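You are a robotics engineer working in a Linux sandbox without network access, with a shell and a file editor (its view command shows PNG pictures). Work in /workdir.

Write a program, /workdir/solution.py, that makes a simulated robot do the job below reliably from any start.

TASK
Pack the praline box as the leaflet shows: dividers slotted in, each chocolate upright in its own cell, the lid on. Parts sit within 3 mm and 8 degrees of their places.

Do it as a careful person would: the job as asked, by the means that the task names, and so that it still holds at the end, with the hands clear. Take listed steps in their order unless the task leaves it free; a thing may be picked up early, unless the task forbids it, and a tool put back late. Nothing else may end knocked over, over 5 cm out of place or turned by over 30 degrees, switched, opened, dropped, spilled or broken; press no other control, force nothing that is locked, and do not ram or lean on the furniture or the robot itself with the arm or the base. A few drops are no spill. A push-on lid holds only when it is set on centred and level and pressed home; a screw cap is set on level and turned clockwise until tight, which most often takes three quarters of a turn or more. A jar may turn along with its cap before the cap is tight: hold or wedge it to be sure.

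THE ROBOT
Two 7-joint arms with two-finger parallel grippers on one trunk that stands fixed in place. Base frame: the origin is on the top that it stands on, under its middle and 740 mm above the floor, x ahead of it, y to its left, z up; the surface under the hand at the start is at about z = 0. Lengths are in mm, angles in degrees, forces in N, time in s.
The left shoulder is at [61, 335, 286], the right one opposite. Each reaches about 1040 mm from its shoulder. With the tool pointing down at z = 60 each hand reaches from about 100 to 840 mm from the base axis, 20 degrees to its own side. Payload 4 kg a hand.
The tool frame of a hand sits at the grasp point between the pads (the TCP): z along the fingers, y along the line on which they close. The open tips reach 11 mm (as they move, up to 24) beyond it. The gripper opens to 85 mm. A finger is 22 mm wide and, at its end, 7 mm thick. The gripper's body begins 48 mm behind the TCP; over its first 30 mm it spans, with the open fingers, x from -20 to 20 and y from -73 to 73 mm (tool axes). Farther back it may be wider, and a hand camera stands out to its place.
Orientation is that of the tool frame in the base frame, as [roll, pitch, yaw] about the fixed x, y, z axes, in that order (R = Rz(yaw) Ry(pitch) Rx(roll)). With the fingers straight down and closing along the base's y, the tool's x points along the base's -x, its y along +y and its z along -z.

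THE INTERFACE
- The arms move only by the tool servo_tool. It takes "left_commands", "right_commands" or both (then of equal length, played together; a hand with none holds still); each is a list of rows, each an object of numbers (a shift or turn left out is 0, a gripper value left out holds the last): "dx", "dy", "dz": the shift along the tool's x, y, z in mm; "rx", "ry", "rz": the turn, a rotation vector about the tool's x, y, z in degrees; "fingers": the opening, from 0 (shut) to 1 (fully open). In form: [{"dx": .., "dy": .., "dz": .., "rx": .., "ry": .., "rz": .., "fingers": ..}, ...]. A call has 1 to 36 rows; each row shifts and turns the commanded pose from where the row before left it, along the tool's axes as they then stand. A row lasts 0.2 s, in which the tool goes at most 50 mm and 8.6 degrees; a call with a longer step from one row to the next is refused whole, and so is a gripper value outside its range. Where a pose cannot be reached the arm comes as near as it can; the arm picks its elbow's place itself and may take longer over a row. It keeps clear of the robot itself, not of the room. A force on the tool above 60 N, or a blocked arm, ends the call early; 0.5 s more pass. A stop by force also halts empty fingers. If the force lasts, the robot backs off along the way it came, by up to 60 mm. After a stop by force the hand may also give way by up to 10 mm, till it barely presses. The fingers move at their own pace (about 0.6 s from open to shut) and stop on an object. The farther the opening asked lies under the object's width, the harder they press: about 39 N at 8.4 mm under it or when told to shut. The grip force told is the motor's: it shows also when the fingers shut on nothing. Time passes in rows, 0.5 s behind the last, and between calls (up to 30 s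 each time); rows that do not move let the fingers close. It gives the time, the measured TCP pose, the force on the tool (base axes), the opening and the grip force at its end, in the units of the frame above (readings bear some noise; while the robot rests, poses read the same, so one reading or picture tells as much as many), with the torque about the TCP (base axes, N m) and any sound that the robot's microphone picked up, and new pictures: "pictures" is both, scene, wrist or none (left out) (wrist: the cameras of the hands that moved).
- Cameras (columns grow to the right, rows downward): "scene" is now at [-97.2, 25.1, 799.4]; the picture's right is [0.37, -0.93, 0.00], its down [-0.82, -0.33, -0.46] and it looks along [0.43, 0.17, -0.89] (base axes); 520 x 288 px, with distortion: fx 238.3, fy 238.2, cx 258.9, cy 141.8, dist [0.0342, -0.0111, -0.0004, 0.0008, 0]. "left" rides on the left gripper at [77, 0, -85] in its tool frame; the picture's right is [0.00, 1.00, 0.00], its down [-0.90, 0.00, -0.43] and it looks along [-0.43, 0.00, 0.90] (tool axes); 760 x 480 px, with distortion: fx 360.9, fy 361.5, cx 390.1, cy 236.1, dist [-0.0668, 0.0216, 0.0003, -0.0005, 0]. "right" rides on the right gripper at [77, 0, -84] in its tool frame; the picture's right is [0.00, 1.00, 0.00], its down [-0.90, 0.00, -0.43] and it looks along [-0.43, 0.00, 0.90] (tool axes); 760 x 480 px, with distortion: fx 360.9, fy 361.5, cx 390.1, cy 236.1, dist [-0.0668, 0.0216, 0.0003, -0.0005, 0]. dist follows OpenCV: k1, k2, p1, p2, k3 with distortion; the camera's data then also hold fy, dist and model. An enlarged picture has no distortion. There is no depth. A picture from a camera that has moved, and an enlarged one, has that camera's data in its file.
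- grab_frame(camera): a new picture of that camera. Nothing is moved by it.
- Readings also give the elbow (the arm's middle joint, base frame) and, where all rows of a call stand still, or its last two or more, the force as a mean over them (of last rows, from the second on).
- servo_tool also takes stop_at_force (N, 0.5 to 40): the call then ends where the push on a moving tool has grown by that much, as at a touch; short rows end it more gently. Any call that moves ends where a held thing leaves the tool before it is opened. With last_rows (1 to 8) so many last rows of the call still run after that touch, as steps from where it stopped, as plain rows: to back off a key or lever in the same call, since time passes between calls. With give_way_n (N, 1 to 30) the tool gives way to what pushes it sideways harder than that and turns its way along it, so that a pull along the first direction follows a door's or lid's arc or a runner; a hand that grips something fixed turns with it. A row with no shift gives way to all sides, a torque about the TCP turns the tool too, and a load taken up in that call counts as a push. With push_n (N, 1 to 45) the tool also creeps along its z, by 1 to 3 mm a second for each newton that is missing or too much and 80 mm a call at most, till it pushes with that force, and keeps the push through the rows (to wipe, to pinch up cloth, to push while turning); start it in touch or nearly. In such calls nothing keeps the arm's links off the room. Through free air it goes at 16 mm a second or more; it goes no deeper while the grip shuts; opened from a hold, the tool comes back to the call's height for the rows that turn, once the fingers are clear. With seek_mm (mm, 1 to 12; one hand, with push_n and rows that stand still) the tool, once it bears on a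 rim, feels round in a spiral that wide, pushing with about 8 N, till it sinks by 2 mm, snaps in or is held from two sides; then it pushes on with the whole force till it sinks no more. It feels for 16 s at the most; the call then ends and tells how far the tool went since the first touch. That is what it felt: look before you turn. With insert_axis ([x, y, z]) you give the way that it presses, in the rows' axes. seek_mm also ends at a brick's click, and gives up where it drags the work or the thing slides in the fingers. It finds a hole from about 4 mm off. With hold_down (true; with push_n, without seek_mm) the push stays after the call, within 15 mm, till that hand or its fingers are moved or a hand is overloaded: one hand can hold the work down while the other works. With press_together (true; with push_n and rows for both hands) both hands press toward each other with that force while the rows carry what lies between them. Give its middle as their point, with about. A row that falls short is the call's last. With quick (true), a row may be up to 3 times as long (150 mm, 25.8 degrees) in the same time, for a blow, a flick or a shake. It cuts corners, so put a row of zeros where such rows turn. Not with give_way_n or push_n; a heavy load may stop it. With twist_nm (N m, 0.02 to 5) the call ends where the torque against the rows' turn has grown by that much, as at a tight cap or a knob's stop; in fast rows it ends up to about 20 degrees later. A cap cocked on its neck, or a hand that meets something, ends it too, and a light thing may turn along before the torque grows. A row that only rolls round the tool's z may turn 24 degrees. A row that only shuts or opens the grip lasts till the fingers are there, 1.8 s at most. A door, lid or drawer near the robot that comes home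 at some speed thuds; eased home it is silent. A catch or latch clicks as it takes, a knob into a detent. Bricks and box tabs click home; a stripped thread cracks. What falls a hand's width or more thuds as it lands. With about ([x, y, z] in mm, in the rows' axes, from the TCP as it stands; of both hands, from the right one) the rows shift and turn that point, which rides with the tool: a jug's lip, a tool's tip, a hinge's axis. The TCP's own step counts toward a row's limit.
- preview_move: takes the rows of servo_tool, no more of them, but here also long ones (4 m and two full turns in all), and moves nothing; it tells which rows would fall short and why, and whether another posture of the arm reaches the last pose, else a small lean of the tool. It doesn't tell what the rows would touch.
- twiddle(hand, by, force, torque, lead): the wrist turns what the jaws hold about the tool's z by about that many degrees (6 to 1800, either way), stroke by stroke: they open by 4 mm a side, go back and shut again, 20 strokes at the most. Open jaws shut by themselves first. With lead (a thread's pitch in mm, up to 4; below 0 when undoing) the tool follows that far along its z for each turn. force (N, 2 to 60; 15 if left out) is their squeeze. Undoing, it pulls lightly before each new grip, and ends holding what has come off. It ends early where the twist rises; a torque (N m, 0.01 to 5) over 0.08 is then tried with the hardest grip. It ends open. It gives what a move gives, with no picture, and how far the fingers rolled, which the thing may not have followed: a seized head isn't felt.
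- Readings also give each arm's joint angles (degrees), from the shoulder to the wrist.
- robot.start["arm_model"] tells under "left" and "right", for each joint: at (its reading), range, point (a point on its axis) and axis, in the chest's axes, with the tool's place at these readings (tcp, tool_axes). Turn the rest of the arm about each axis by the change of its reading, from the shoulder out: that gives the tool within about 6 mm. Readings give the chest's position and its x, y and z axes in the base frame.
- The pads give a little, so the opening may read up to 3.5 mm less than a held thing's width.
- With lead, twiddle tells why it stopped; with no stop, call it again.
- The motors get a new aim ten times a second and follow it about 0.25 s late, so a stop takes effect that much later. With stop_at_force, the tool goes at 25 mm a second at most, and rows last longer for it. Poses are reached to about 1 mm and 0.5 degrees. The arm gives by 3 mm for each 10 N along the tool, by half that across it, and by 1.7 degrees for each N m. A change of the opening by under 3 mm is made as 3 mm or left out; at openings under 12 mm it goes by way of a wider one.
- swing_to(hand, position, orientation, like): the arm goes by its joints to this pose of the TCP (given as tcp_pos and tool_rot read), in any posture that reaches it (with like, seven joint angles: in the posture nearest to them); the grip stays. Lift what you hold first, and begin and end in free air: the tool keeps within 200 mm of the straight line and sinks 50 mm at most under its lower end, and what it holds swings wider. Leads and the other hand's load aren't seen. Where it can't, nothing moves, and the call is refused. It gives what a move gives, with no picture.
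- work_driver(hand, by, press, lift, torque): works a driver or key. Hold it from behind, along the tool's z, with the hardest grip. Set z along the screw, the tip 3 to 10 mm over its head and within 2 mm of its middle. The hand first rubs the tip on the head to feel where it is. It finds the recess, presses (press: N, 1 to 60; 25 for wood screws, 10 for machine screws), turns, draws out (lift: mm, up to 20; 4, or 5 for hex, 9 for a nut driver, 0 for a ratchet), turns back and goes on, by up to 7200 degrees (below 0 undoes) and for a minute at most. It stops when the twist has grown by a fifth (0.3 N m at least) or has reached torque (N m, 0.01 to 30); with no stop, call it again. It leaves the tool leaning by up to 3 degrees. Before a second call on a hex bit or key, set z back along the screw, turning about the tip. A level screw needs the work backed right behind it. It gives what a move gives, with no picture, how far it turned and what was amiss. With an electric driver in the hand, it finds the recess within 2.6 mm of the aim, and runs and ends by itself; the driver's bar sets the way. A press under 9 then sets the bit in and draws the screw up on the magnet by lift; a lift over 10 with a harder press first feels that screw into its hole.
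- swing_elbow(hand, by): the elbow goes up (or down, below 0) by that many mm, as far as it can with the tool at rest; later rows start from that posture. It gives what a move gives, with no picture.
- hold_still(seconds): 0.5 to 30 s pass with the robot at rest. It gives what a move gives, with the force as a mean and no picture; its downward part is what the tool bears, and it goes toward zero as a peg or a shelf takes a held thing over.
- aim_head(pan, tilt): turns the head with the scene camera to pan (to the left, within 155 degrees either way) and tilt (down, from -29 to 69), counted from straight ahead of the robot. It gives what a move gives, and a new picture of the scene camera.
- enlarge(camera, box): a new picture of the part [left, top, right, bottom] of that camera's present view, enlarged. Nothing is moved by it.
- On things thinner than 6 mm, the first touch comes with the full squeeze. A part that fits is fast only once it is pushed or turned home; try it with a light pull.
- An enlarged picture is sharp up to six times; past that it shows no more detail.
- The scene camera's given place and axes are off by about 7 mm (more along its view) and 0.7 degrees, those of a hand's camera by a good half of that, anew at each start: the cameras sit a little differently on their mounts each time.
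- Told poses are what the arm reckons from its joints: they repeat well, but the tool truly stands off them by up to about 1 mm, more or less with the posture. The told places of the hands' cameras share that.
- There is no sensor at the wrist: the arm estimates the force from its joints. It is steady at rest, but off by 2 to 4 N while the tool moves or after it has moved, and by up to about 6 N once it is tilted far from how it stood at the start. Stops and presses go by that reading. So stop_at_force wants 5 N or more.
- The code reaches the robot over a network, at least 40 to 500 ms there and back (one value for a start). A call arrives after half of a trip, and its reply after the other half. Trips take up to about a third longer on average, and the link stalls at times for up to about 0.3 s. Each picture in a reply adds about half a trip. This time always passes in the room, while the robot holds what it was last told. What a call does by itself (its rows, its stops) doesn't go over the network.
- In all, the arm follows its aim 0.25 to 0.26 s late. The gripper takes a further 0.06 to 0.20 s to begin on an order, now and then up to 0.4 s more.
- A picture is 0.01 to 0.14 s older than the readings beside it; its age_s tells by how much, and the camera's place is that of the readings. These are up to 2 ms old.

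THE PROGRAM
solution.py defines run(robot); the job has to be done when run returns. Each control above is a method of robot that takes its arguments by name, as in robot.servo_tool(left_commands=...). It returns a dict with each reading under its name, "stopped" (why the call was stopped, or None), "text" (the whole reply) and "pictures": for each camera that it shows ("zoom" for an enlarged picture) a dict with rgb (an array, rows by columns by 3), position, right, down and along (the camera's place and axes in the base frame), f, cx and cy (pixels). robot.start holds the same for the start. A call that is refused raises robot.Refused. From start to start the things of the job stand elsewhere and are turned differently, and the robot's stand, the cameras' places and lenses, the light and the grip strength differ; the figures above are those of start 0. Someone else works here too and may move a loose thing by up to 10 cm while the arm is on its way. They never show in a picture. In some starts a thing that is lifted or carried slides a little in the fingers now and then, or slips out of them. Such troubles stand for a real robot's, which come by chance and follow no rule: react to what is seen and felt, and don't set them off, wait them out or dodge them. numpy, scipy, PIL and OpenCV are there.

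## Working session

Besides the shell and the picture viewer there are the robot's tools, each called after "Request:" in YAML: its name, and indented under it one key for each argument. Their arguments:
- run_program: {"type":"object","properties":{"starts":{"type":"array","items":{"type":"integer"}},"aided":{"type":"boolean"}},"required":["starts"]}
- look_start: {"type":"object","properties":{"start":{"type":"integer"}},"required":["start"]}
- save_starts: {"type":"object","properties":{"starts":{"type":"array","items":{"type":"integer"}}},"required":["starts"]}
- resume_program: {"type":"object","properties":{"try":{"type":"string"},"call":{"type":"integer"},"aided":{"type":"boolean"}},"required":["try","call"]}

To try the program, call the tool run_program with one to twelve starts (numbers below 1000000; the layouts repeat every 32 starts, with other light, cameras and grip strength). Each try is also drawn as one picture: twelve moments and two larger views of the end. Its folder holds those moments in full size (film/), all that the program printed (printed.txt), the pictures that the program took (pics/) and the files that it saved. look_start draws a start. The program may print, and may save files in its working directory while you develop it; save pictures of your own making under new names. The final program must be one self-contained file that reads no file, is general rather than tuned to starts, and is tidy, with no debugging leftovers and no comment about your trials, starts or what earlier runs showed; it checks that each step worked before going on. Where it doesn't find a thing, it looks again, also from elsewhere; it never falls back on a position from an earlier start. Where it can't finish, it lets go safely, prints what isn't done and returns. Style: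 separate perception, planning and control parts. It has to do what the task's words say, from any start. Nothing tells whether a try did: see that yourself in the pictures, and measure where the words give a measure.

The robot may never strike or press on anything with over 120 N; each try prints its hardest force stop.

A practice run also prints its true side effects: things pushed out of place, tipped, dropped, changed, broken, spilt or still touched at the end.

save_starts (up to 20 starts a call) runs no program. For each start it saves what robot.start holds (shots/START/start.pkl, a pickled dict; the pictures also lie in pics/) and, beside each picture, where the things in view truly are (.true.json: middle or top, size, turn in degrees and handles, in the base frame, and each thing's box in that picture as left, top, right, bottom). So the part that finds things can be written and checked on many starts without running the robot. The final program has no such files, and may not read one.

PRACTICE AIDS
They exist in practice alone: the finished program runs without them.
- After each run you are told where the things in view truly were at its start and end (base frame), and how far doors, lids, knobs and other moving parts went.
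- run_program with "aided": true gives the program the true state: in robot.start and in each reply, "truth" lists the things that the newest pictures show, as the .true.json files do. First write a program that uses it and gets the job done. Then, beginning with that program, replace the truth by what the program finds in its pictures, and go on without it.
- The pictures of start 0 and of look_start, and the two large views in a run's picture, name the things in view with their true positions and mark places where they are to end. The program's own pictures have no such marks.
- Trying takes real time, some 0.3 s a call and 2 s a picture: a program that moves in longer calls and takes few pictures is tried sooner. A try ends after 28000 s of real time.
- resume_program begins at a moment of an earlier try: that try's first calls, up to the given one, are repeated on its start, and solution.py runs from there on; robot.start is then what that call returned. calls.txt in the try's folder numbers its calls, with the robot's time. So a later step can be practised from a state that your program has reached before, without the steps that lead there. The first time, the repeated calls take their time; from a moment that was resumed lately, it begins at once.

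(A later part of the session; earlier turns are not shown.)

```bash
cd /workdir && python3 build.py && cat dev/x23.py && cat dev/x25.py && cat src/d_plan.py | sed -n 1,140p
```

```text
2216 lines
BASE = {'chest position': [0.0, -0.0, 285.8], 'chest axes': [[1.0, -0.0002, 0.0], [0.0002, 1.0, 0.0], [0.0, 0.0, 1.0]], 'arm_model': {'left': {'point': [[60.0, 330.0, -128.3]]}, 'right': {'point': [[60.0, -330.0, -128.3]]}}}


def run(robot):
    link = Link(robot)
    hands = {side: Hand(link, side, BASE) for side in ("left", "right")}
    truth = link.call("grab_frame", camera="scene")["truth"]
    t = next(t for t in truth if "lid" in t["name"])
    lid = Frame.flat(*t["centre"][:2], 34, wrap(t["yaw"] + 90, 180))
    print("lid", t["centre"], t["yaw"], t["tilt"])
    for hand in hands.values():
        hand.model.keep_out = leaflet_keep_out(lid)
    cost, side, pose = min(((effort(h.model, part @ grip) + c, s, part @ grip) for s, h in hands.items() for part in turns([lid])
                            for grip, c in lid_grips()), key=lambda o: o[0])
    hand, other = hands[side], hands["left" if side == "right" else "right"]
    hand.travel(pose.raised(50), cruise=150, opening=34)
    hand.move(pose, step=8)
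    hand.grip(lid, 0, 10, load_spheres("lid"))
    hand.rise(110, step=4)
    hand.travel(parking_pose(hand.model), cruise=150)
    seen = {}
    point = lid.origin
    for eye in ([0, 0, 230], [-80, 0, 220], [0, 90, 220], [0, -90, 220]):
        pose = min(views_of(point, np.array(eye, float)), key=lambda o: o[1] + other.model.strain(o[0]))[0]
        other.travel(pose, cruise=150, opening=85)
        for t in link.call("grab_frame", camera=other.side)["truth"]:
            seen[t["name"], tuple(np.round(np.array(t["centre"]) / 10))] = t
        if sum("divider strip" in k[0] for k in seen) >= 4 and any(k[0] == "praline box" for k in seen):
            break
    b = next(t for t in seen.values() if t["name"] == "praline box")
    box = Frame.flat(*b["centre"][:2], 0, wrap(b["yaw"] + 90, 180))
    out = [f"box {b['centre']} yaw {b['yaw']}"]
    for cell, kind in CELLS.items():
        e = [(box.into(t["centre"]) - [*(PITCH * cell), 34], t["tilt"], wrap(t["yaw"] - b["yaw"], 180)) for t in seen.values() if kind in t["name"]]
        e, tilt, yaw = min(e, key=lambda p: np.linalg.norm(p[0]))
        out.append(f"{kind[:3]} {np.linalg.norm(e):.1f}/{tilt:.0f}" + (f"/turn {yaw:.0f}" if kind == "white" else ""))
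    for kind, sign in product(STRIP_LENGTH, (1, -1)):
        seat = box @ slot_frame(kind, sign)
        e = [(np.linalg.norm(seat.into(t["centre"]) - [0, 0, 9]), wrap(t["yaw"] - seat.yaw, 180), t["tilt"]) for t in seen.values() if kind + " divider" in t["name"]]
        out.append(kind + (" %.1f/%.0f/%.0f" % min(e) if e else " unseen"))
    print("; ".join(out))

class Tester(Packer):
    def take(self, kind, grips, goals):
        if self.skew:
            grips = [(Frame.flat(0, 0, 0, self.skew) @ grip, cost) for grip, cost in grips]
            goals = [goal.nudged([0, 0, 0, 0, 0, -self.skew]) for goal in goals]
        return super().take(kind, grips, goals)


def run(robot):
    p = Tester(robot)
    p.get_ready()
    for cell, p.skew in (((1, 1), 0), ((-1, -1), 30 if robot.start["left_tcp_pos"][0] * 10 % 2 < 1 else -30)):
        p.attempt("white", p.fill_cell, cell)
        p.attempt("white", p.centre_praline, cell)
    print(p.flaws)
CAMERA_IN_TOOL = np.array([77.0, 0.0, -85.0])
CLEAR_SIGHT = np.array([-0.276, 0.0, 0.961])   # from the camera, just past the fingertips
PRALINE_GRIP, PINCH_HEIGHT = 7.0, 20.0         # fingertips over a praline's foot
DIAGONALS = (42, -42)                          # tool yaws that close along a cell's diagonals
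LEANS = (0, 5, -5, 10, -10, 15, -15, 20, -20, 25, 30, 35, 40)


def leaflet_keep_out(box):
    """Distance to the space behind the box in which the leaflet leans back."""
    def distance(points):
        ahead, aside, height = points[:, 0] - box.origin[0], np.abs(points[:, 1] - box.origin[1]), points[:, 2]
        foot = 125 + 0.3 * np.maximum(aside - 200, 0)
        return np.maximum.reduce([0.95 * (foot - ahead) + 0.31 * height, height - 275, aside - 345])

    return distance


def viewing_pose(point, distance, yaw, lean):
    pose = tool_pose([0, 0, 0], yaw, lean)
    return pose.shifted(point - pose.out(CAMERA_IN_TOOL + distance * CLEAR_SIGHT))


def easiest_view(model, point, distance, yaws):
    poses = [viewing_pose(point, distance, yaw, lean) for yaw in yaws for lean in (14, 7, 0, -8, -16, 22)]
    return min(poses, key=lambda pose: model.strain(pose) + 0.004 * abs(pose.lean - 14))


def views_of(point, eye):
    """Tool poses with the camera at this offset from a point and the point in plain view, each with a cost."""
    options = []
    for yaw in range(0, 360, 30):
        ahead, _, height = eye @ about_z(yaw)
        for change in (0, -5, 6, -10):
            pose = tool_pose([0, 0, 0], yaw, 14 - np.degrees(np.arctan2(ahead, height)) + change)
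            options.append((pose.shifted(point + eye - pose.out(CAMERA_IN_TOOL)),
                            0.02 * abs(change) + 0.004 * abs(pose.lean - 10)))
    return options


def eyes_all_round():
    return [230 * UP] + [about_z(yaw) @ [110, 0, 210] for yaw in range(0, 360, 60)]


def calibration_poses(model, box):
    """Views of the box from all round, near and far, in the middle and at the sides of the picture."""
    middle = box.out(RIM_Z * UP)
    azimuth = bearing(middle - model.shoulder)
    return [easiest_view(model, middle + about_z(azimuth + yaw)[:, 1] * aside, distance, [azimuth + yaw])
            for yaw, distance, aside in ((-95, 175, 0), (-40, 260, 90), (-10, 260, -110), (10, 175, 0),
                                         (40, 260, 110), (95, 175, 0))]


def lookouts(model, low):
    """Poses from which this arm's half of the table is searched."""
    if low:
        spots = [(x, y, 180) for y in (90, 290, 490, 690) for x in (120, 250, 380)]
    else:
        spots = [(340, 190, 310), (170, 190, 310), (170, 550, 310), (340, 550, 310)]
    poses = [min((tool_pose([x, model.sign * y, z], yaw, lean) for yaw in (0, 45, -45, 90, -90) for lean in (13, 0)),
                 key=lambda pose: model.strain(pose) + 0.002 * abs(pose.yaw) + 0.01 * (13 - pose.lean))
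             for x, y, z in spots]
    return [pose for pose in poses if model.strain(pose) < 0.9]


def parking_pose(model):
    return tool_pose([200, model.sign * 660, 320], model.sign * 60)


def corner_drop(lean):
    """How far a leaning pad's corner lies under the middle of its tip."""
    return 11 * abs(np.sin(np.radians(lean)))


def strip_grips(kind):
    """Tool poses in a standing strip's frame, each with a cost; a short strip's keep clear of the long strips."""
    depth = BOARD_Z + 1.8 - GROOVE_Z
    return [(tool_pose([offset, 0, depth + corner_drop(lean)], 0, lean),
             0.012 * abs(lean - 4) + 0.012 * abs(offset) + 0.3 * (offset < 0))
            for lean in LEANS for offset in ((0, 15, -15, 30, -30, 40, -40, 49, -49) if kind == "long" else (0, 44, -44))]


def edge_grips(strip):
    """Tool poses in a fallen strip's frame that take its long edges with the pads' corners, each with a cost."""
    roll = 90 * np.sign(strip.axes[2, 1])
    return [(Frame([offset, 0, STRIP_HEIGHT / 2], turn([-roll, 0, 0])) @ tool_pose(corner_drop(lean) * UP, yaw, lean),
             0.015 * abs(offset) + 0.015 * (abs(lean) - 12))
            for offset in (0, 42, -42, 52, -52) for yaw in (0, 180) for lean in (12, -12, 20, -20)]


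def praline_grips(yaws=(0,)):
    return [(tool_pose([0, 0, PRALINE_GRIP + corner_drop(lean)], yaw, lean), 0.02 * abs(lean))
            for yaw in yaws for lean in LEANS]


def pinches(cell, yaw):
    """Tool poses in the box's frame that take a praline's cap along one of its cell's diagonals, each with a cost."""
    return [(cell_frame(cell) @ tool_pose([0, 0, PINCH_HEIGHT + 0.3 * corner_drop(lean)], yaw + flip, lean), 0.05 * abs(lean))
            for flip in (0, 180) for lean in (0, 5, -5, 10, -10)]


def lid_grips():
    return [(tool_pose([0, 0, LID_HEIGHT + 2.5 + corner_drop(lean)], 90, lean), 0.02 * abs(lean - 4))
            for lean in LEANS if abs(lean) <= 20]


def load_spheres(kind):
    """Spheres about the parts of a held thing that stand out from the hand, in its own frame."""
    if kind == "lid":
        return np.array([[x * 55, y * 60, 10, 30] for x in (-1, 1) for y in (-1, 1)], float)
    if kind in STRIP_LENGTH:
        return np.array([[x, 0, 9, 10] for x in (-68, -40, 40, 68)], float)
    return np.zeros((0, 4))


def slot_frame(kind, sign):
    """A seated strip's frame in the box's."""
    if kind == "long":
        return Frame.flat(sign * PITCH[0] / 2, 0, FLOOR_Z, 90)
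    return Frame.flat(0, sign * PITCH[1] / 2, FLOOR_Z, 0)


def strip_over(kind, along, aside, height, dip=0.0):
    """A strip's frame in its slot's, given by the lower corner of its end on the camera's side, which may dip."""
    corner = Frame([STRIP_LENGTH[kind] / 2, 0, 0])
    return corner @ Frame([along, aside, height - FLOOR_Z], about_y(dip)) @ corner.inverse()


def cell_frame(cell):
    return Frame([*(PITCH * cell), FLOOR_Z])


def cell_goals(cell):
    """A praline's frames in the box's with which the fingers, once opened, stay inside the walls."""
    outline = np.array([[x * half, y * reach, 0] for half, reach in ((11, 23), (4, 31)) for x in (-1, 1) for y in (-1, 1)])
    goals = [cell_frame(cell).nudged([0, 0, 0, 0, 0, yaw]) for yaw in (0, 25, 42, 65, 90, 115, 138, 155)]
    goals = [goal for goal in goals if np.all(np.abs(goal.out(outline)[:, :2]) < BOX_HALF - WALL - 1)]
    return turns(goals)


def way_out(pose):
```

Request:
run_program:
  starts: [213]
  aided: true

```text
start 213: the program ran to its end; ended at 2002 s after 1161 calls; force stops 0; side effects: none; picture: runs/056_start213/film.png
truly, at the start (base frame, mm): long divider strip middle [143.0, 130.0, 22.0], turned -93.0 degrees; long divider strip middle [176.0, 129.0, 22.0], turned -93.0 degrees; short divider strip middle [209.0, 128.0, 22.0], turned -93.0 degrees; short divider strip middle [241.0, 126.0, 22.0], turned -93.0 degrees; ribboned lid middle [344.0, 122.0, 38.0], turned -93.0 degrees; cherry bonbon middle [245.0, -454.0, 16.0], turned -93.0 degrees; pistachio praline middle [238.0, -614.0, 16.0], turned -53.0 degrees; white truffle middle [242.0, -534.0, 16.0], turned -13.0 degrees; hazelnut praline middle [322.0, -538.0, 16.0], turned 27.0 degrees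; foil bonbon middle [318.0, -618.0, 16.0], turned 67.0 degrees; hazelnut praline middle [325.0, -458.0, 16.0], turned 107.0 degrees; white truffle middle [172.0, -531.0, 16.0], turned 147.0 degrees; pistachio praline middle [168.0, -611.0, 16.0], turned -173.0 degrees; cherry bonbon middle [175.0, -451.0, 16.0], turned -133.0 degrees; praline leaflet middle [563.0, -192.0, 133.0], turned -93.0 degrees; praline tray middle [262.0, -535.0, 6.0], turned -93.0 degrees
truly, at the end (base frame, mm): ribboned lid middle [326.0, -216.0, 52.0], turned 90.0 degrees; praline tray middle [262.0, -535.0, 6.0], turned -93.0 degrees; fountain parts board middle [120.0, 940.0, 10.0], turned -90.0 degrees
white praline: it stays off the middle of its cell
white praline: it stays off the middle of its cell
white praline: it stays off the middle of its cell
white praline: it stays off the middle of its cell
The box is packed.
```

```bash
cd /workdir && grep -E "CELL|pinch|SHORT|SETBACK|calib" runs/056_start213/log.txt | cut -c1-230 | head -150
```

```text
[31 64] calib right 6 [-0.3  -3.15 -2.56 -0.41 -0.01  0.08] (324.2 -213.9 0.0 | 0.0 0.0 0.0) 1.0
[147 291] SHORT right [69.22 17.92] None [-175.5  -64.3  -85.9  115.1  -66.6   87.4  157.9] [-52.25  28.32   0.   116.76  -8.76  34.55  89.46]
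[161 322] CELL foil [0. 0.] [0.41 0.33] 0.0 1.0 foil right 120.0 14.0 TRUE [0. 0. 0.] t0 y-72
[176 367] CELL hazelnut [0. 1.] [0.45 2.47] -0.0 0.96 hazelnut right 120.0 14.0 TRUE [0.  1.6 0. ] t0 y-64
[191 398] CELL hazelnut [ 0. -1.] [0.62 1.87] -0.0 0.98 hazelnut right 120.0 14.0 TRUE [0.  1.4 0. ] t0 y83
[205 428] CELL pistachio [1. 0.] [1.25 3.09] 0.0 0.9 pistachio right 90.0 14.0 TRUE [0.6 3.  0. ] t0 y22
[227 478] CELL pistachio [-1.  0.] [1.69 0.56] -0.0 1.0 pistachio right 120.0 14.0 TRUE [1.4 1.  0. ] t0 y68
[243 512] CELL white [1. 1.] [3.51 0.55] -7.51 1.0 white right 90.0 14.0 TRUE [3.6 0.6 0. ] t0 y-7
[258 544] CELL white [-1. -1.] [-1.42  6.09] -3.1 0.71 white right 120.0 14.0 TRUE [-1.6  5.4  0. ] t0 y-3
[273 574] CELL cherry [ 1. -1.] [1.66 3.74] 0.0 1.0 cherry right 90.0 14.0 TRUE [1.6 3.4 0. ] t0 y66
[288 607] calib left 6 [-3.99  0.49 -4.21  0.22  0.7  -0.41] (325.6 -215.5 0.0 | 0.0 0.0 -0.0) 0.99
[314 659] CELL cherry [-1.  1.] [ 3.92 -0.76] -0.0 0.79 cherry left 0.0 14.0 TRUE [ 3.4 -1.4  0. ] t0 y86
[317 664] CELL foil [0. 0.] [0.32 0.25] 0.0 0.94 foil left 0.0 14.0 TRUE [0. 0. 0.] t0 y-72
[319 666] CELL hazelnut [0. 1.] [0.31 2.53] 0.0 0.69 hazelnut left 0.0 14.0 TRUE [0.  2.6 0. ] t0 y-64
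[327 678]   pinch left [-0.  0.] (0.4 47.6 67.1 | 179.8 0.0 41.7) 14.7 1.7 [-2.2  1.   3.3]
[337 694]   pinch left [0. 0.] (0.3 47.9 67.0 | 179.9 0.1 -42.3) 15.3 2.3 [-1.9  0.4  5.2]
[341 700] CELL hazelnut [0. 1.] [ 0.55 -1.38] 0.0 0.54 hazelnut left 0.0 14.0 TRUE [ 0.  -2.4  0. ] t0 y-61
[343 706] CELL hazelnut [ 0. -1.] [0.62 1.67] 0.0 0.9 hazelnut left -150.0 14.0 TRUE [0.  1.4 0. ] t0 y83
[351 720]   pinch left [0. 0.] (1.0 -48.8 67.2 | 180.0 -0.2 -42.0) 14.4 0.6 [-0.3  1.3  3.5]
[355 727] CELL hazelnut [ 0. -1.] [-0.29 -0.19] -0.0 0.83 hazelnut left -150.0 14.0 TRUE [-1.  -0.6  0. ] t0 y84
[357 733] CELL pistachio [1. 0.] [1.26 2.43] -0.0 0.46 pistachio left 0.0 14.0 TRUE [0.6 3.  0. ] t0 y22
[365 745]   pinch left [-0.  0.] (44.9 -1.1 67.8 | 179.9 0.0 41.9) 13.5 2.8 [-2.7  3.2  6.8]
[375 761]   pinch left [0. 0.] (45.0 -0.8 67.6 | 179.8 -0.4 -42.1) 13.5 3.4 [-0.1 -0.4  4. ]
[379 767] CELL pistachio [1. 0.] [ 1.64 -1.43] -0.0 0.48 pistachio left 0.0 14.0 TRUE [ 1.6 -2.   0. ] t0 y28
[387 780]   pinch left [-1.16  1.28] (43.7 0.6 68.3 | 179.9 0.2 41.9) 12.3 0.4 [-2.6  1.5  1.6]
[392 786] CELL pistachio [1. 0.] [-0.66  0.85] -0.0 0.48 pistachio left 0.0 14.0 TRUE [-1.4  0.   0. ] t0 y27
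[394 793] CELL pistachio [-1.  0.] [1.57 0.55] 0.0 0.85 pistachio left 180.0 14.0 TRUE [1.4 0.  0. ] t0 y68
[403 809]   pinch left [0. 0.] (-44.0 -0.1 67.7 | -179.9 -0.3 -42.1) 13.5 2.4 [0.7 1.7 2.8]
[407 817] CELL pistachio [-1.  0.] [ 1.27 -1.27] -0.0 0.83 pistachio left 180.0 14.0 TRUE [ 0.4 -1.   0. ] t0 y66
[416 836]   pinch left [-0.  0.] (-44.3 -0.6 67.6 | 180.0 -0.3 42.1) 13.5 3.4 [-2.3  2.6  5.9]
[420 846] CELL pistachio [-1.  0.] [ 0.52 -0.35] -0.0 0.81 pistachio left 180.0 14.0 TRUE [-0.6 -1.   0. ] t0 y65
[424 857] CELL white [1. 1.] [7.55 9.49] -16.78 0.4 white left 0.0 14.0 TRUE [3.6 0.6 0. ] t0 y-7
[433 871]   pinch left [-0.  0.] (44.3 47.2 67.3 | 179.7 0.1 42.3) 13.5 2.2 [-1.  -1.2  6.2]
[444 888]   pinch left [0. 0.] (45.1 47.6 67.0 | 179.9 -0.1 -41.7) 14.4 1.2 [-2.1  1.6  7.2]
[449 895] CELL white [1. 1.] [7.56 8.97] -26.92 0.35 white left 0.0 14.0 TRUE [-0.4 -0.4  0. ] t0 y8
[457 907]   pinch left [ 0.86 -0.95] (45.5 46.1 67.2 | 179.5 -0.1 42.1) 14.4 0.4 [ 0.  -0.5  5. ]
[468 925]   pinch left [-1.34 -1.49] (43.9 45.8 67.0 | 180.0 -0.5 -42.0) 14.1 2.4 [-0.7  1.   4.9]
[473 932] CELL white [1. 1.] [-5.09  9.13] 21.54 0.38 white left 0.0 14.0 TRUE [ 0.6 -2.4  0. ] t0 y12
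[481 944]   pinch left [ 1.34 -1.49] (46.6 46.1 66.7 | 179.9 0.2 42.0) 15.3 1.8 [ 0.  -1.1  5.2]
[492 961]   pinch left [-1.34 -1.49] (43.6 45.9 67.0 | -179.9 -0.2 -42.2) 14.7 0.5 [1.2 0.1 5.4]
[497 968] CELL white [1. 1.] [7.63 9.48] -33.72 0.31 None left 0.0 14.0 TRUE [-0.4 -3.4  0. ] t0 y-2
[499 970] CELL white [1. 1.] [-0.48 -3.06] -2.79 0.48 white left 0.0 14.0 TRUE [-0.4 -3.4  0. ] t0 y-2
[507 982]   pinch left [ 0.29 -0.32] (44.9 47.5 67.4 | 180.0 0.1 42.0) 14.1 1.3 [-0.7  1.2  5.8]
[517 998]   pinch left [0.05 0.06] (44.8 47.2 66.9 | -179.9 -0.1 -42.1) 14.4 1.4 [-1.7 -0.4  5.7]
[521 1004] CELL white [1. 1.] [7.51 9.52] -30.31 0.33 white left 0.0 14.0 TRUE [ 0.6 -0.4  0. ] t0 y0
[529 1016]   pinch left [ 1.34 -1.49] (46.1 46.4 67.5 | 179.7 0.1 42.0) 13.2 2.2 [-1.3  0.3  4.6]
[540 1034]   pinch left [-1.34 -1.49] (43.9 46.5 67.1 | 179.8 -0.2 -41.7) 13.2 3.4 [-2.1  2.1  2.3]
[545 1041] CELL white [1. 1.] [ 7.46 -9.16] 16.39 0.31 white left 0.0 14.0 TRUE [ 1.6 -3.4  0. ] t0 y11
[545 1041] SETBACK white praline it stays off the middle of its cell
[551 1051] CELL white [1. 1.] [7.46 9.24] -29.18 0.29 None left 0.0 14.0 TRUE [ 1.6 -3.4  0. ] t0 y11
[553 1053] CELL white [1. 1.] [ 1.72 -3.76] 11.72 0.44 white left 0.0 14.0 TRUE [ 1.6 -3.4  0. ] t0 y11
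[561 1066]   pinch left [-0.  0.] (44.5 47.7 67.1 | 180.0 0.2 42.0) 14.1 2.5 [-1.8 -0.1  3.5]
[572 1083]   pinch left [0. 0.] (44.7 47.9 67.6 | 180.0 -0.0 -42.0) 14.1 0.7 [-1.7  0.6  2.9]
[577 1090] CELL white [1. 1.] [7.43 9.41] -29.89 0.33 white left 0.0 14.0 TRUE [ 0.6 -0.4  0. ] t0 y6
[585 1102]   pinch left [ 1.08 -1.2 ] (45.8 46.5 67.4 | 179.7 -0.3 41.9) 14.1 0.5 [-1.6  0.4  4.7]
[597 1121]   pinch left [-1.34 -1.49] (42.8 46.6 67.5 | 179.6 0.1 -41.9) 12.9 2.0 [-3.1  1.   5. ]
[602 1128] CELL white [1. 1.] [7.36 9.5 ] -32.36 0.35 None left 0.0 14.0 TRUE [-0.4 -3.4  0. ] t0 y10
[604 1130] CELL white [1. 1.] [ 0.22 -3.38] 10.41 0.44 white left 0.0 14.0 TRUE [-0.4 -3.4  0. ] t0 y10
[612 1142]   pinch left [-0.34  0.38] (44.2 48.2 66.8 | 179.9 0.2 42.2) 14.1 2.5 [-0.5  2.3  6.4]
[623 1159]   pinch left [-0.07 -0.08] (44.3 47.6 67.1 | 180.0 -0.1 -42.0) 14.4 1.0 [-1.3  0.7  4.6]
[628 1166] CELL white [1. 1.] [7.75 8.3 ] -28.82 0.29 white left 0.0 14.0 TRUE [-1.4 -0.4  0. ] t0 y1
[636 1178]   pinch left [ 0.18 -0.2 ] (45.4 47.7 67.2 | 179.9 0.1 42.1) 14.4 0.1 [-2.4 -0.9  3.3]
[647 1195]   pinch left [-1.34 -1.49] (43.2 46.4 67.0 | 179.9 0.1 -41.7) 14.1 1.8 [-1.1  0.2  5.4]
[652 1202] CELL white [1. 1.] [-1.08 -2.15] 9.66 0.46 white left 0.0 14.0 TRUE [-1.4 -2.4  0. ] t0 y10
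[660 1214]   pinch left [-0.29  0.32] (44.6 48.3 67.1 | 179.9 0.0 41.8) 14.1 0.1 [-1.   1.8  2.2]
[671 1231]   pinch left [-0.1  -0.11] (44.2 47.6 67.3 | -179.9 -0.2 -41.8) 14.4 1.2 [-1.2  3.   2.9]
[676 1237] CELL white [1. 1.] [7.34 9.4 ] -35.33 0.38 white left 0.0 14.0 TRUE [-1.4 -0.4  0. ] t0 y3
[676 1237] SETBACK white praline it stays off the middle of its cell
[682 1248] CELL white [1. 1.] [-8.    8.99] 18.6 0.42 white left 0.0 14.0 TRUE [-1.4 -0.4  0. ] t0 y3
[690 1260]   pinch left [-0.  0.] (44.4 47.3 67.0 | 179.9 0.0 42.0) 14.4 0.9 [-1.4  1.4  4.5]
[701 1277]   pinch left [0. 0.] (44.2 47.4 67.1 | 180.0 -0.2 -41.8) 14.1 1.9 [-1.8  0.9  5.2]
[706 1285] CELL white [1. 1.] [7.53 8.9 ] -34.32 0.25 white left 0.0 14.0 TRUE [-0.4 -1.4  0. ] t0 y-5
[714 1296]   pinch left [ 0.84 -0.93] (45.4 47.3 67.2 | 179.9 -0.1 41.8) 14.4 0.6 [0.4 0.9 4.8]
[725 1314]   pinch left [-1.34 -1.49] (43.7 45.6 67.0 | -179.9 -0.3 -41.8) 14.7 0.0 [0.1 0.5 5.1]
[730 1320] CELL white [1. 1.] [7.56 9.43] -31.74 0.33 None left 0.0 14.0 TRUE [-0.4 -2.4  0. ] t0 y10
[732 1322] CELL white [1. 1.] [ 0.2 -2.7] 9.75 0.46 white left 0.0 14.0 TRUE [-0.4 -2.4  0. ] t0 y10
[740 1334]   pinch left [-0.3   0.34] (44.3 48.4 67.2 | 180.0 0.2 42.1) 13.5 1.3 [-1.5 -0.3  4. ]
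[751 1352]   pinch left [-0.34 -0.37] (44.4 47.7 67.5 | 179.7 -0.1 -42.0) 14.4 0.1 [-3.4 -1.2  0.2]
[757 1360] CELL white [1. 1.] [7.51 9.56] -37.45 0.35 white left 0.0 14.0 TRUE [-1.4 -0.4  0. ] t0 y5
[765 1372]   pinch left [ 0.81 -0.89] (45.5 46.7 67.3 | 179.6 0.2 41.9) 13.5 2.8 [-1.4 -1.4  5. ]
[776 1391]   pinch left [-1.34 -1.49] (43.5 46.2 67.3 | 179.9 -0.3 -41.9) 14.4 1.5 [-0.9  1.5  6.2]
[781 1398] CELL white [1. 1.] [7.53 9.8 ] -31.23 0.38 None left 0.0 14.0 TRUE [ 0.6 -3.4  0. ] t0 y8
[783 1400] CELL white [1. 1.] [ 0.59 -3.7 ] 7.7 0.44 white left 0.0 14.0 TRUE [ 0.6 -3.4  0. ] t0 y8
[791 1417]   pinch left [-0.88  0.98] (43.6 48.1 67.1 | 179.9 0.0 42.0) 14.7 0.9 [-0.8  0.8  4.9]
[802 1433]   pinch left [-0.08 -0.09] (44.5 47.3 66.7 | 180.0 -0.2 -42.2) 14.7 0.6 [-0.9  1.   4.6]
[807 1440] CELL white [1. 1.] [-5.22  9.34] 14.19 0.33 white left 0.0 14.0 TRUE [-1.4  0.6  0. ] t0 y2
[807 1440] SETBACK white praline it stays off the middle of its cell
[813 1450] CELL white [1. 1.] [-8.34  8.96] 19.02 0.4 white left 0.0 14.0 TRUE [-1.4  0.6  0. ] t0 y2
[821 1462]   pinch left [-0.  0.] (44.6 47.6 67.1 | -179.9 0.0 42.0) 14.4 0.5 [-1.2 -1.9  6.2]
[832 1479]   pinch left [0. 0.] (44.8 48.0 67.0 | 180.0 -0.2 -41.9) 14.7 0.9 [ 0.2 -1.1  4.6]
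[837 1486] CELL white [1. 1.] [-5.06  9.24] 13.97 0.33 white left 0.0 14.0 TRUE [-0.4 -1.4  0. ] t0 y-7
[845 1499]   pinch left [ 1.34 -1.49] (45.6 46.2 67.5 | 180.0 0.0 41.9) 14.1 0.2 [-0.6  1.9  2.9]
[856 1515]   pinch left [-1.34 -1.49] (43.0 46.6 67.4 | -179.9 -0.1 -41.8) 14.4 0.0 [-1.2  0.4  4.1]
[861 1522] CELL white [1. 1.] [7.41 9.13] -34.94 0.33 None left 0.0 14.0 TRUE [ 0.6 -3.4  0. ] t0 y-8
[863 1524] CELL white [1. 1.] [ 0.47 -3.19] -8.81 0.5 white left 0.0 14.0 TRUE [ 0.6 -3.4  0. ] t0 y-8
[871 1537]   pinch left [-0.1   0.11] (44.2 47.8 67.9 | 179.9 0.2 42.1) 12.9 1.3 [0.5 1.3 4.6]
[882 1554]   pinch left [-0.24 -0.26] (44.1 47.9 67.6 | 179.8 0.0 -41.9) 12.9 1.8 [-1.8 -1.1  4.4]
[887 1561] CELL white [1. 1.] [7.25 9.61] -33.07 0.35 white left 0.0 14.0 TRUE [-0.4 -1.4  0. ] t0 y3
[896 1575]   pinch left [ 1.13 -1.25] (46.2 46.3 67.0 | 179.6 -0.1 42.2) 14.4 0.9 [-0.3  1.3  5.9]
[907 1592]   pinch left [-1.34 -1.49] (43.8 46.4 67.1 | 179.9 -0.1 -41.7) 13.5 3.2 [-0.4  2.3  4.5]
[912 1599] CELL white [1. 1.] [8.42 9.49] -32.61 0.31 None left 0.0 14.0 TRUE [ 1.6 -4.4  0. ] t0 y12
[914 1601] CELL white [1. 1.] [ 1.53 -3.33] 12.0 0.46 white left 0.0 14.0 TRUE [ 1.6 -4.4  0. ] t0 y12
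[922 1613]   pinch left [-0.75  0.83] (44.7 48.0 66.7 | 179.8 0.1 42.0) 15.3 1.8 [1.  1.  3.5]
[933 1630]   pinch left [-0.56 -0.62] (44.3 47.1 67.2 | 180.0 0.1 -42.1) 13.5 1.9 [-0.8 -1.9  5.6]
[938 1636] CELL white [1. 1.] [7.27 8.96] -40.01 0.35 white left 0.0 14.0 TRUE [-1.4 -1.4  0. ] t0 y0
[938 1636] SETBACK white praline it stays off the middle of its cell
[944 1647] CELL white [1. 1.] [-5.05  8.83] 10.54 0.4 white left 0.0 14.0 TRUE [-1.4 -1.4  0. ] t0 y0
[952 1659]   pinch left [-0.  0.] (45.0 47.6 67.3 | 179.8 0.0 41.9) 14.4 0.1 [-1.5  1.4  4.2]
[963 1677]   pinch left [0. 0.] (43.9 47.9 67.2 | 179.7 0.1 -41.9) 14.7 0.5 [-2.9  0.4  4.5]
[968 1683] CELL white [1. 1.] [7.46 9.53] -30.93 0.35 white left 0.0 14.0 TRUE [-0.4 -0.4  0. ] t0 y-3
[976 1695]   pinch left [ 1.12 -1.24] (45.6 46.2 67.1 | 179.8 0.0 41.9) 13.5 2.7 [0.  0.5 4.3]
[988 1714]   pinch left [-1.34 -1.49] (43.4 46.0 67.2 | 179.7 -0.1 -41.8) 12.9 1.5 [-0.4  0.3  5. ]
[993 1722] CELL white [1. 1.] [ 7.63 -9.25] 15.05 0.35 white left 0.0 14.0 TRUE [ 0.6 -3.4  0. ] t0 y9
[1001 1733]   pinch left [-1.34  1.49] (43.6 49.1 67.1 | 179.7 -0.1 42.1) 14.4 0.6 [-0.3  1.8  5.9]
[1012 1750]   pinch left [-0.39 -0.43] (44.5 47.3 67.5 | 180.0 -0.4 -41.8) 12.9 2.7 [-1.1  0.9  5.4]
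[1017 1757] CELL white [1. 1.] [7.58 8.9 ] -42.12 0.33 white left 0.0 14.0 TRUE [-1.4 -0.4  0. ] t0 y-3
[1025 1769]   pinch left [-0.51  0.57] (43.6 48.1 67.3 | 179.8 0.1 41.9) 14.4 0.4 [-2.4  1.   5.1]
[1037 1788]   pinch left [-1.34 -1.49] (43.4 46.2 67.2 | 179.9 -0.4 -41.8) 13.5 2.0 [-0.2 -0.3  3.9]
[1042 1795] CELL white [1. 1.] [-1.84 -1.06] 10.82 0.44 white left 0.0 14.0 TRUE [-2.4 -2.4  0. ] t0 y11
[1050 1806]   pinch left [-0.27  0.3 ] (44.3 47.8 67.4 | 179.8 0.0 41.8) 14.1 0.4 [-0.1  2.7  5.9]
[1061 1824]   pinch left [-0.26 -0.28] (44.3 47.8 67.3 | -179.9 -0.1 -41.7) 14.4 1.1 [-0.6 -1.1  4.5]
[1066 1830] CELL white [1. 1.] [-0.85 -0.42] 3.66 0.46 white left 0.0 14.0 TRUE [-1.4 -1.4  0. ] t0 y4
[1068 1836] CELL white [-1. -1.] [-1.13  5.92] -2.97 0.56 white left -150.0 14.0 TRUE [-1.6  5.4  0. ] t0 y-3
[1076 1852]   pinch left [-0.  0.] (-44.2 -49.1 67.4 | 179.8 -0.0 42.0) 14.4 0.4 [-0.2 -0.3  4.5]
[1086 1868]   pinch left [0. 0.] (-43.5 -48.9 67.1 | 179.8 -0.1 -42.0) 14.7 0.6 [0.4 0.1 4.3]
[1090 1875] CELL white [-1. -1.] [ 0.81 -1.25] -0.75 0.73 white left -150.0 14.0 TRUE [ 0.4 -1.6  0. ] t0 y-1
[1092 1881] CELL cherry [ 1. -1.] [1.4  3.38] -0.0 0.85 cherry left 0.0 14.0 TRUE [0.6 3.4 0. ] t0 y66
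[1100 1893]   pinch left [-0.  0.] (44.9 -49.0 66.9 | 180.0 0.0 42.0) 14.1 2.2 [-3.   3.2  4.2]
[1110 1908]   pinch left [0. 0.] (45.3 -49.5 67.3 | 180.0 -0.3 -41.8) 14.1 0.4 [-0.7  0.1  5.8]
[1115 1916] CELL cherry [ 1. -1.] [ 0.67 -1.46] 0.0 0.79 cherry left 0.0 14.0 TRUE [ 0.6 -1.6  0. ] t0 y63
[1117 1919] CELL cherry [-1.  1.] [ 3.63 -0.93] 0.0 0.92 cherry left 0.0 14.0 TRUE [ 3.4 -1.4  0. ] t0 y86
[1125 1931]   pinch left [-0.  0.] (-44.1 47.4 67.2 | 179.8 -0.1 41.8) 14.1 0.5 [-2.4 -0.4  5.8]
[1135 1947]   pinch left [0. 0.] (-43.8 47.6 66.6 | 180.0 0.0 -42.1) 14.7 2.1 [0.1 0.5 5.5]
[1139 1952] CELL cherry [-1.  1.] [ 0.94 -1.04] 0.0 0.75 cherry left 0.0 14.0 TRUE [ 0.4 -1.4  0. ] t0 y89
```

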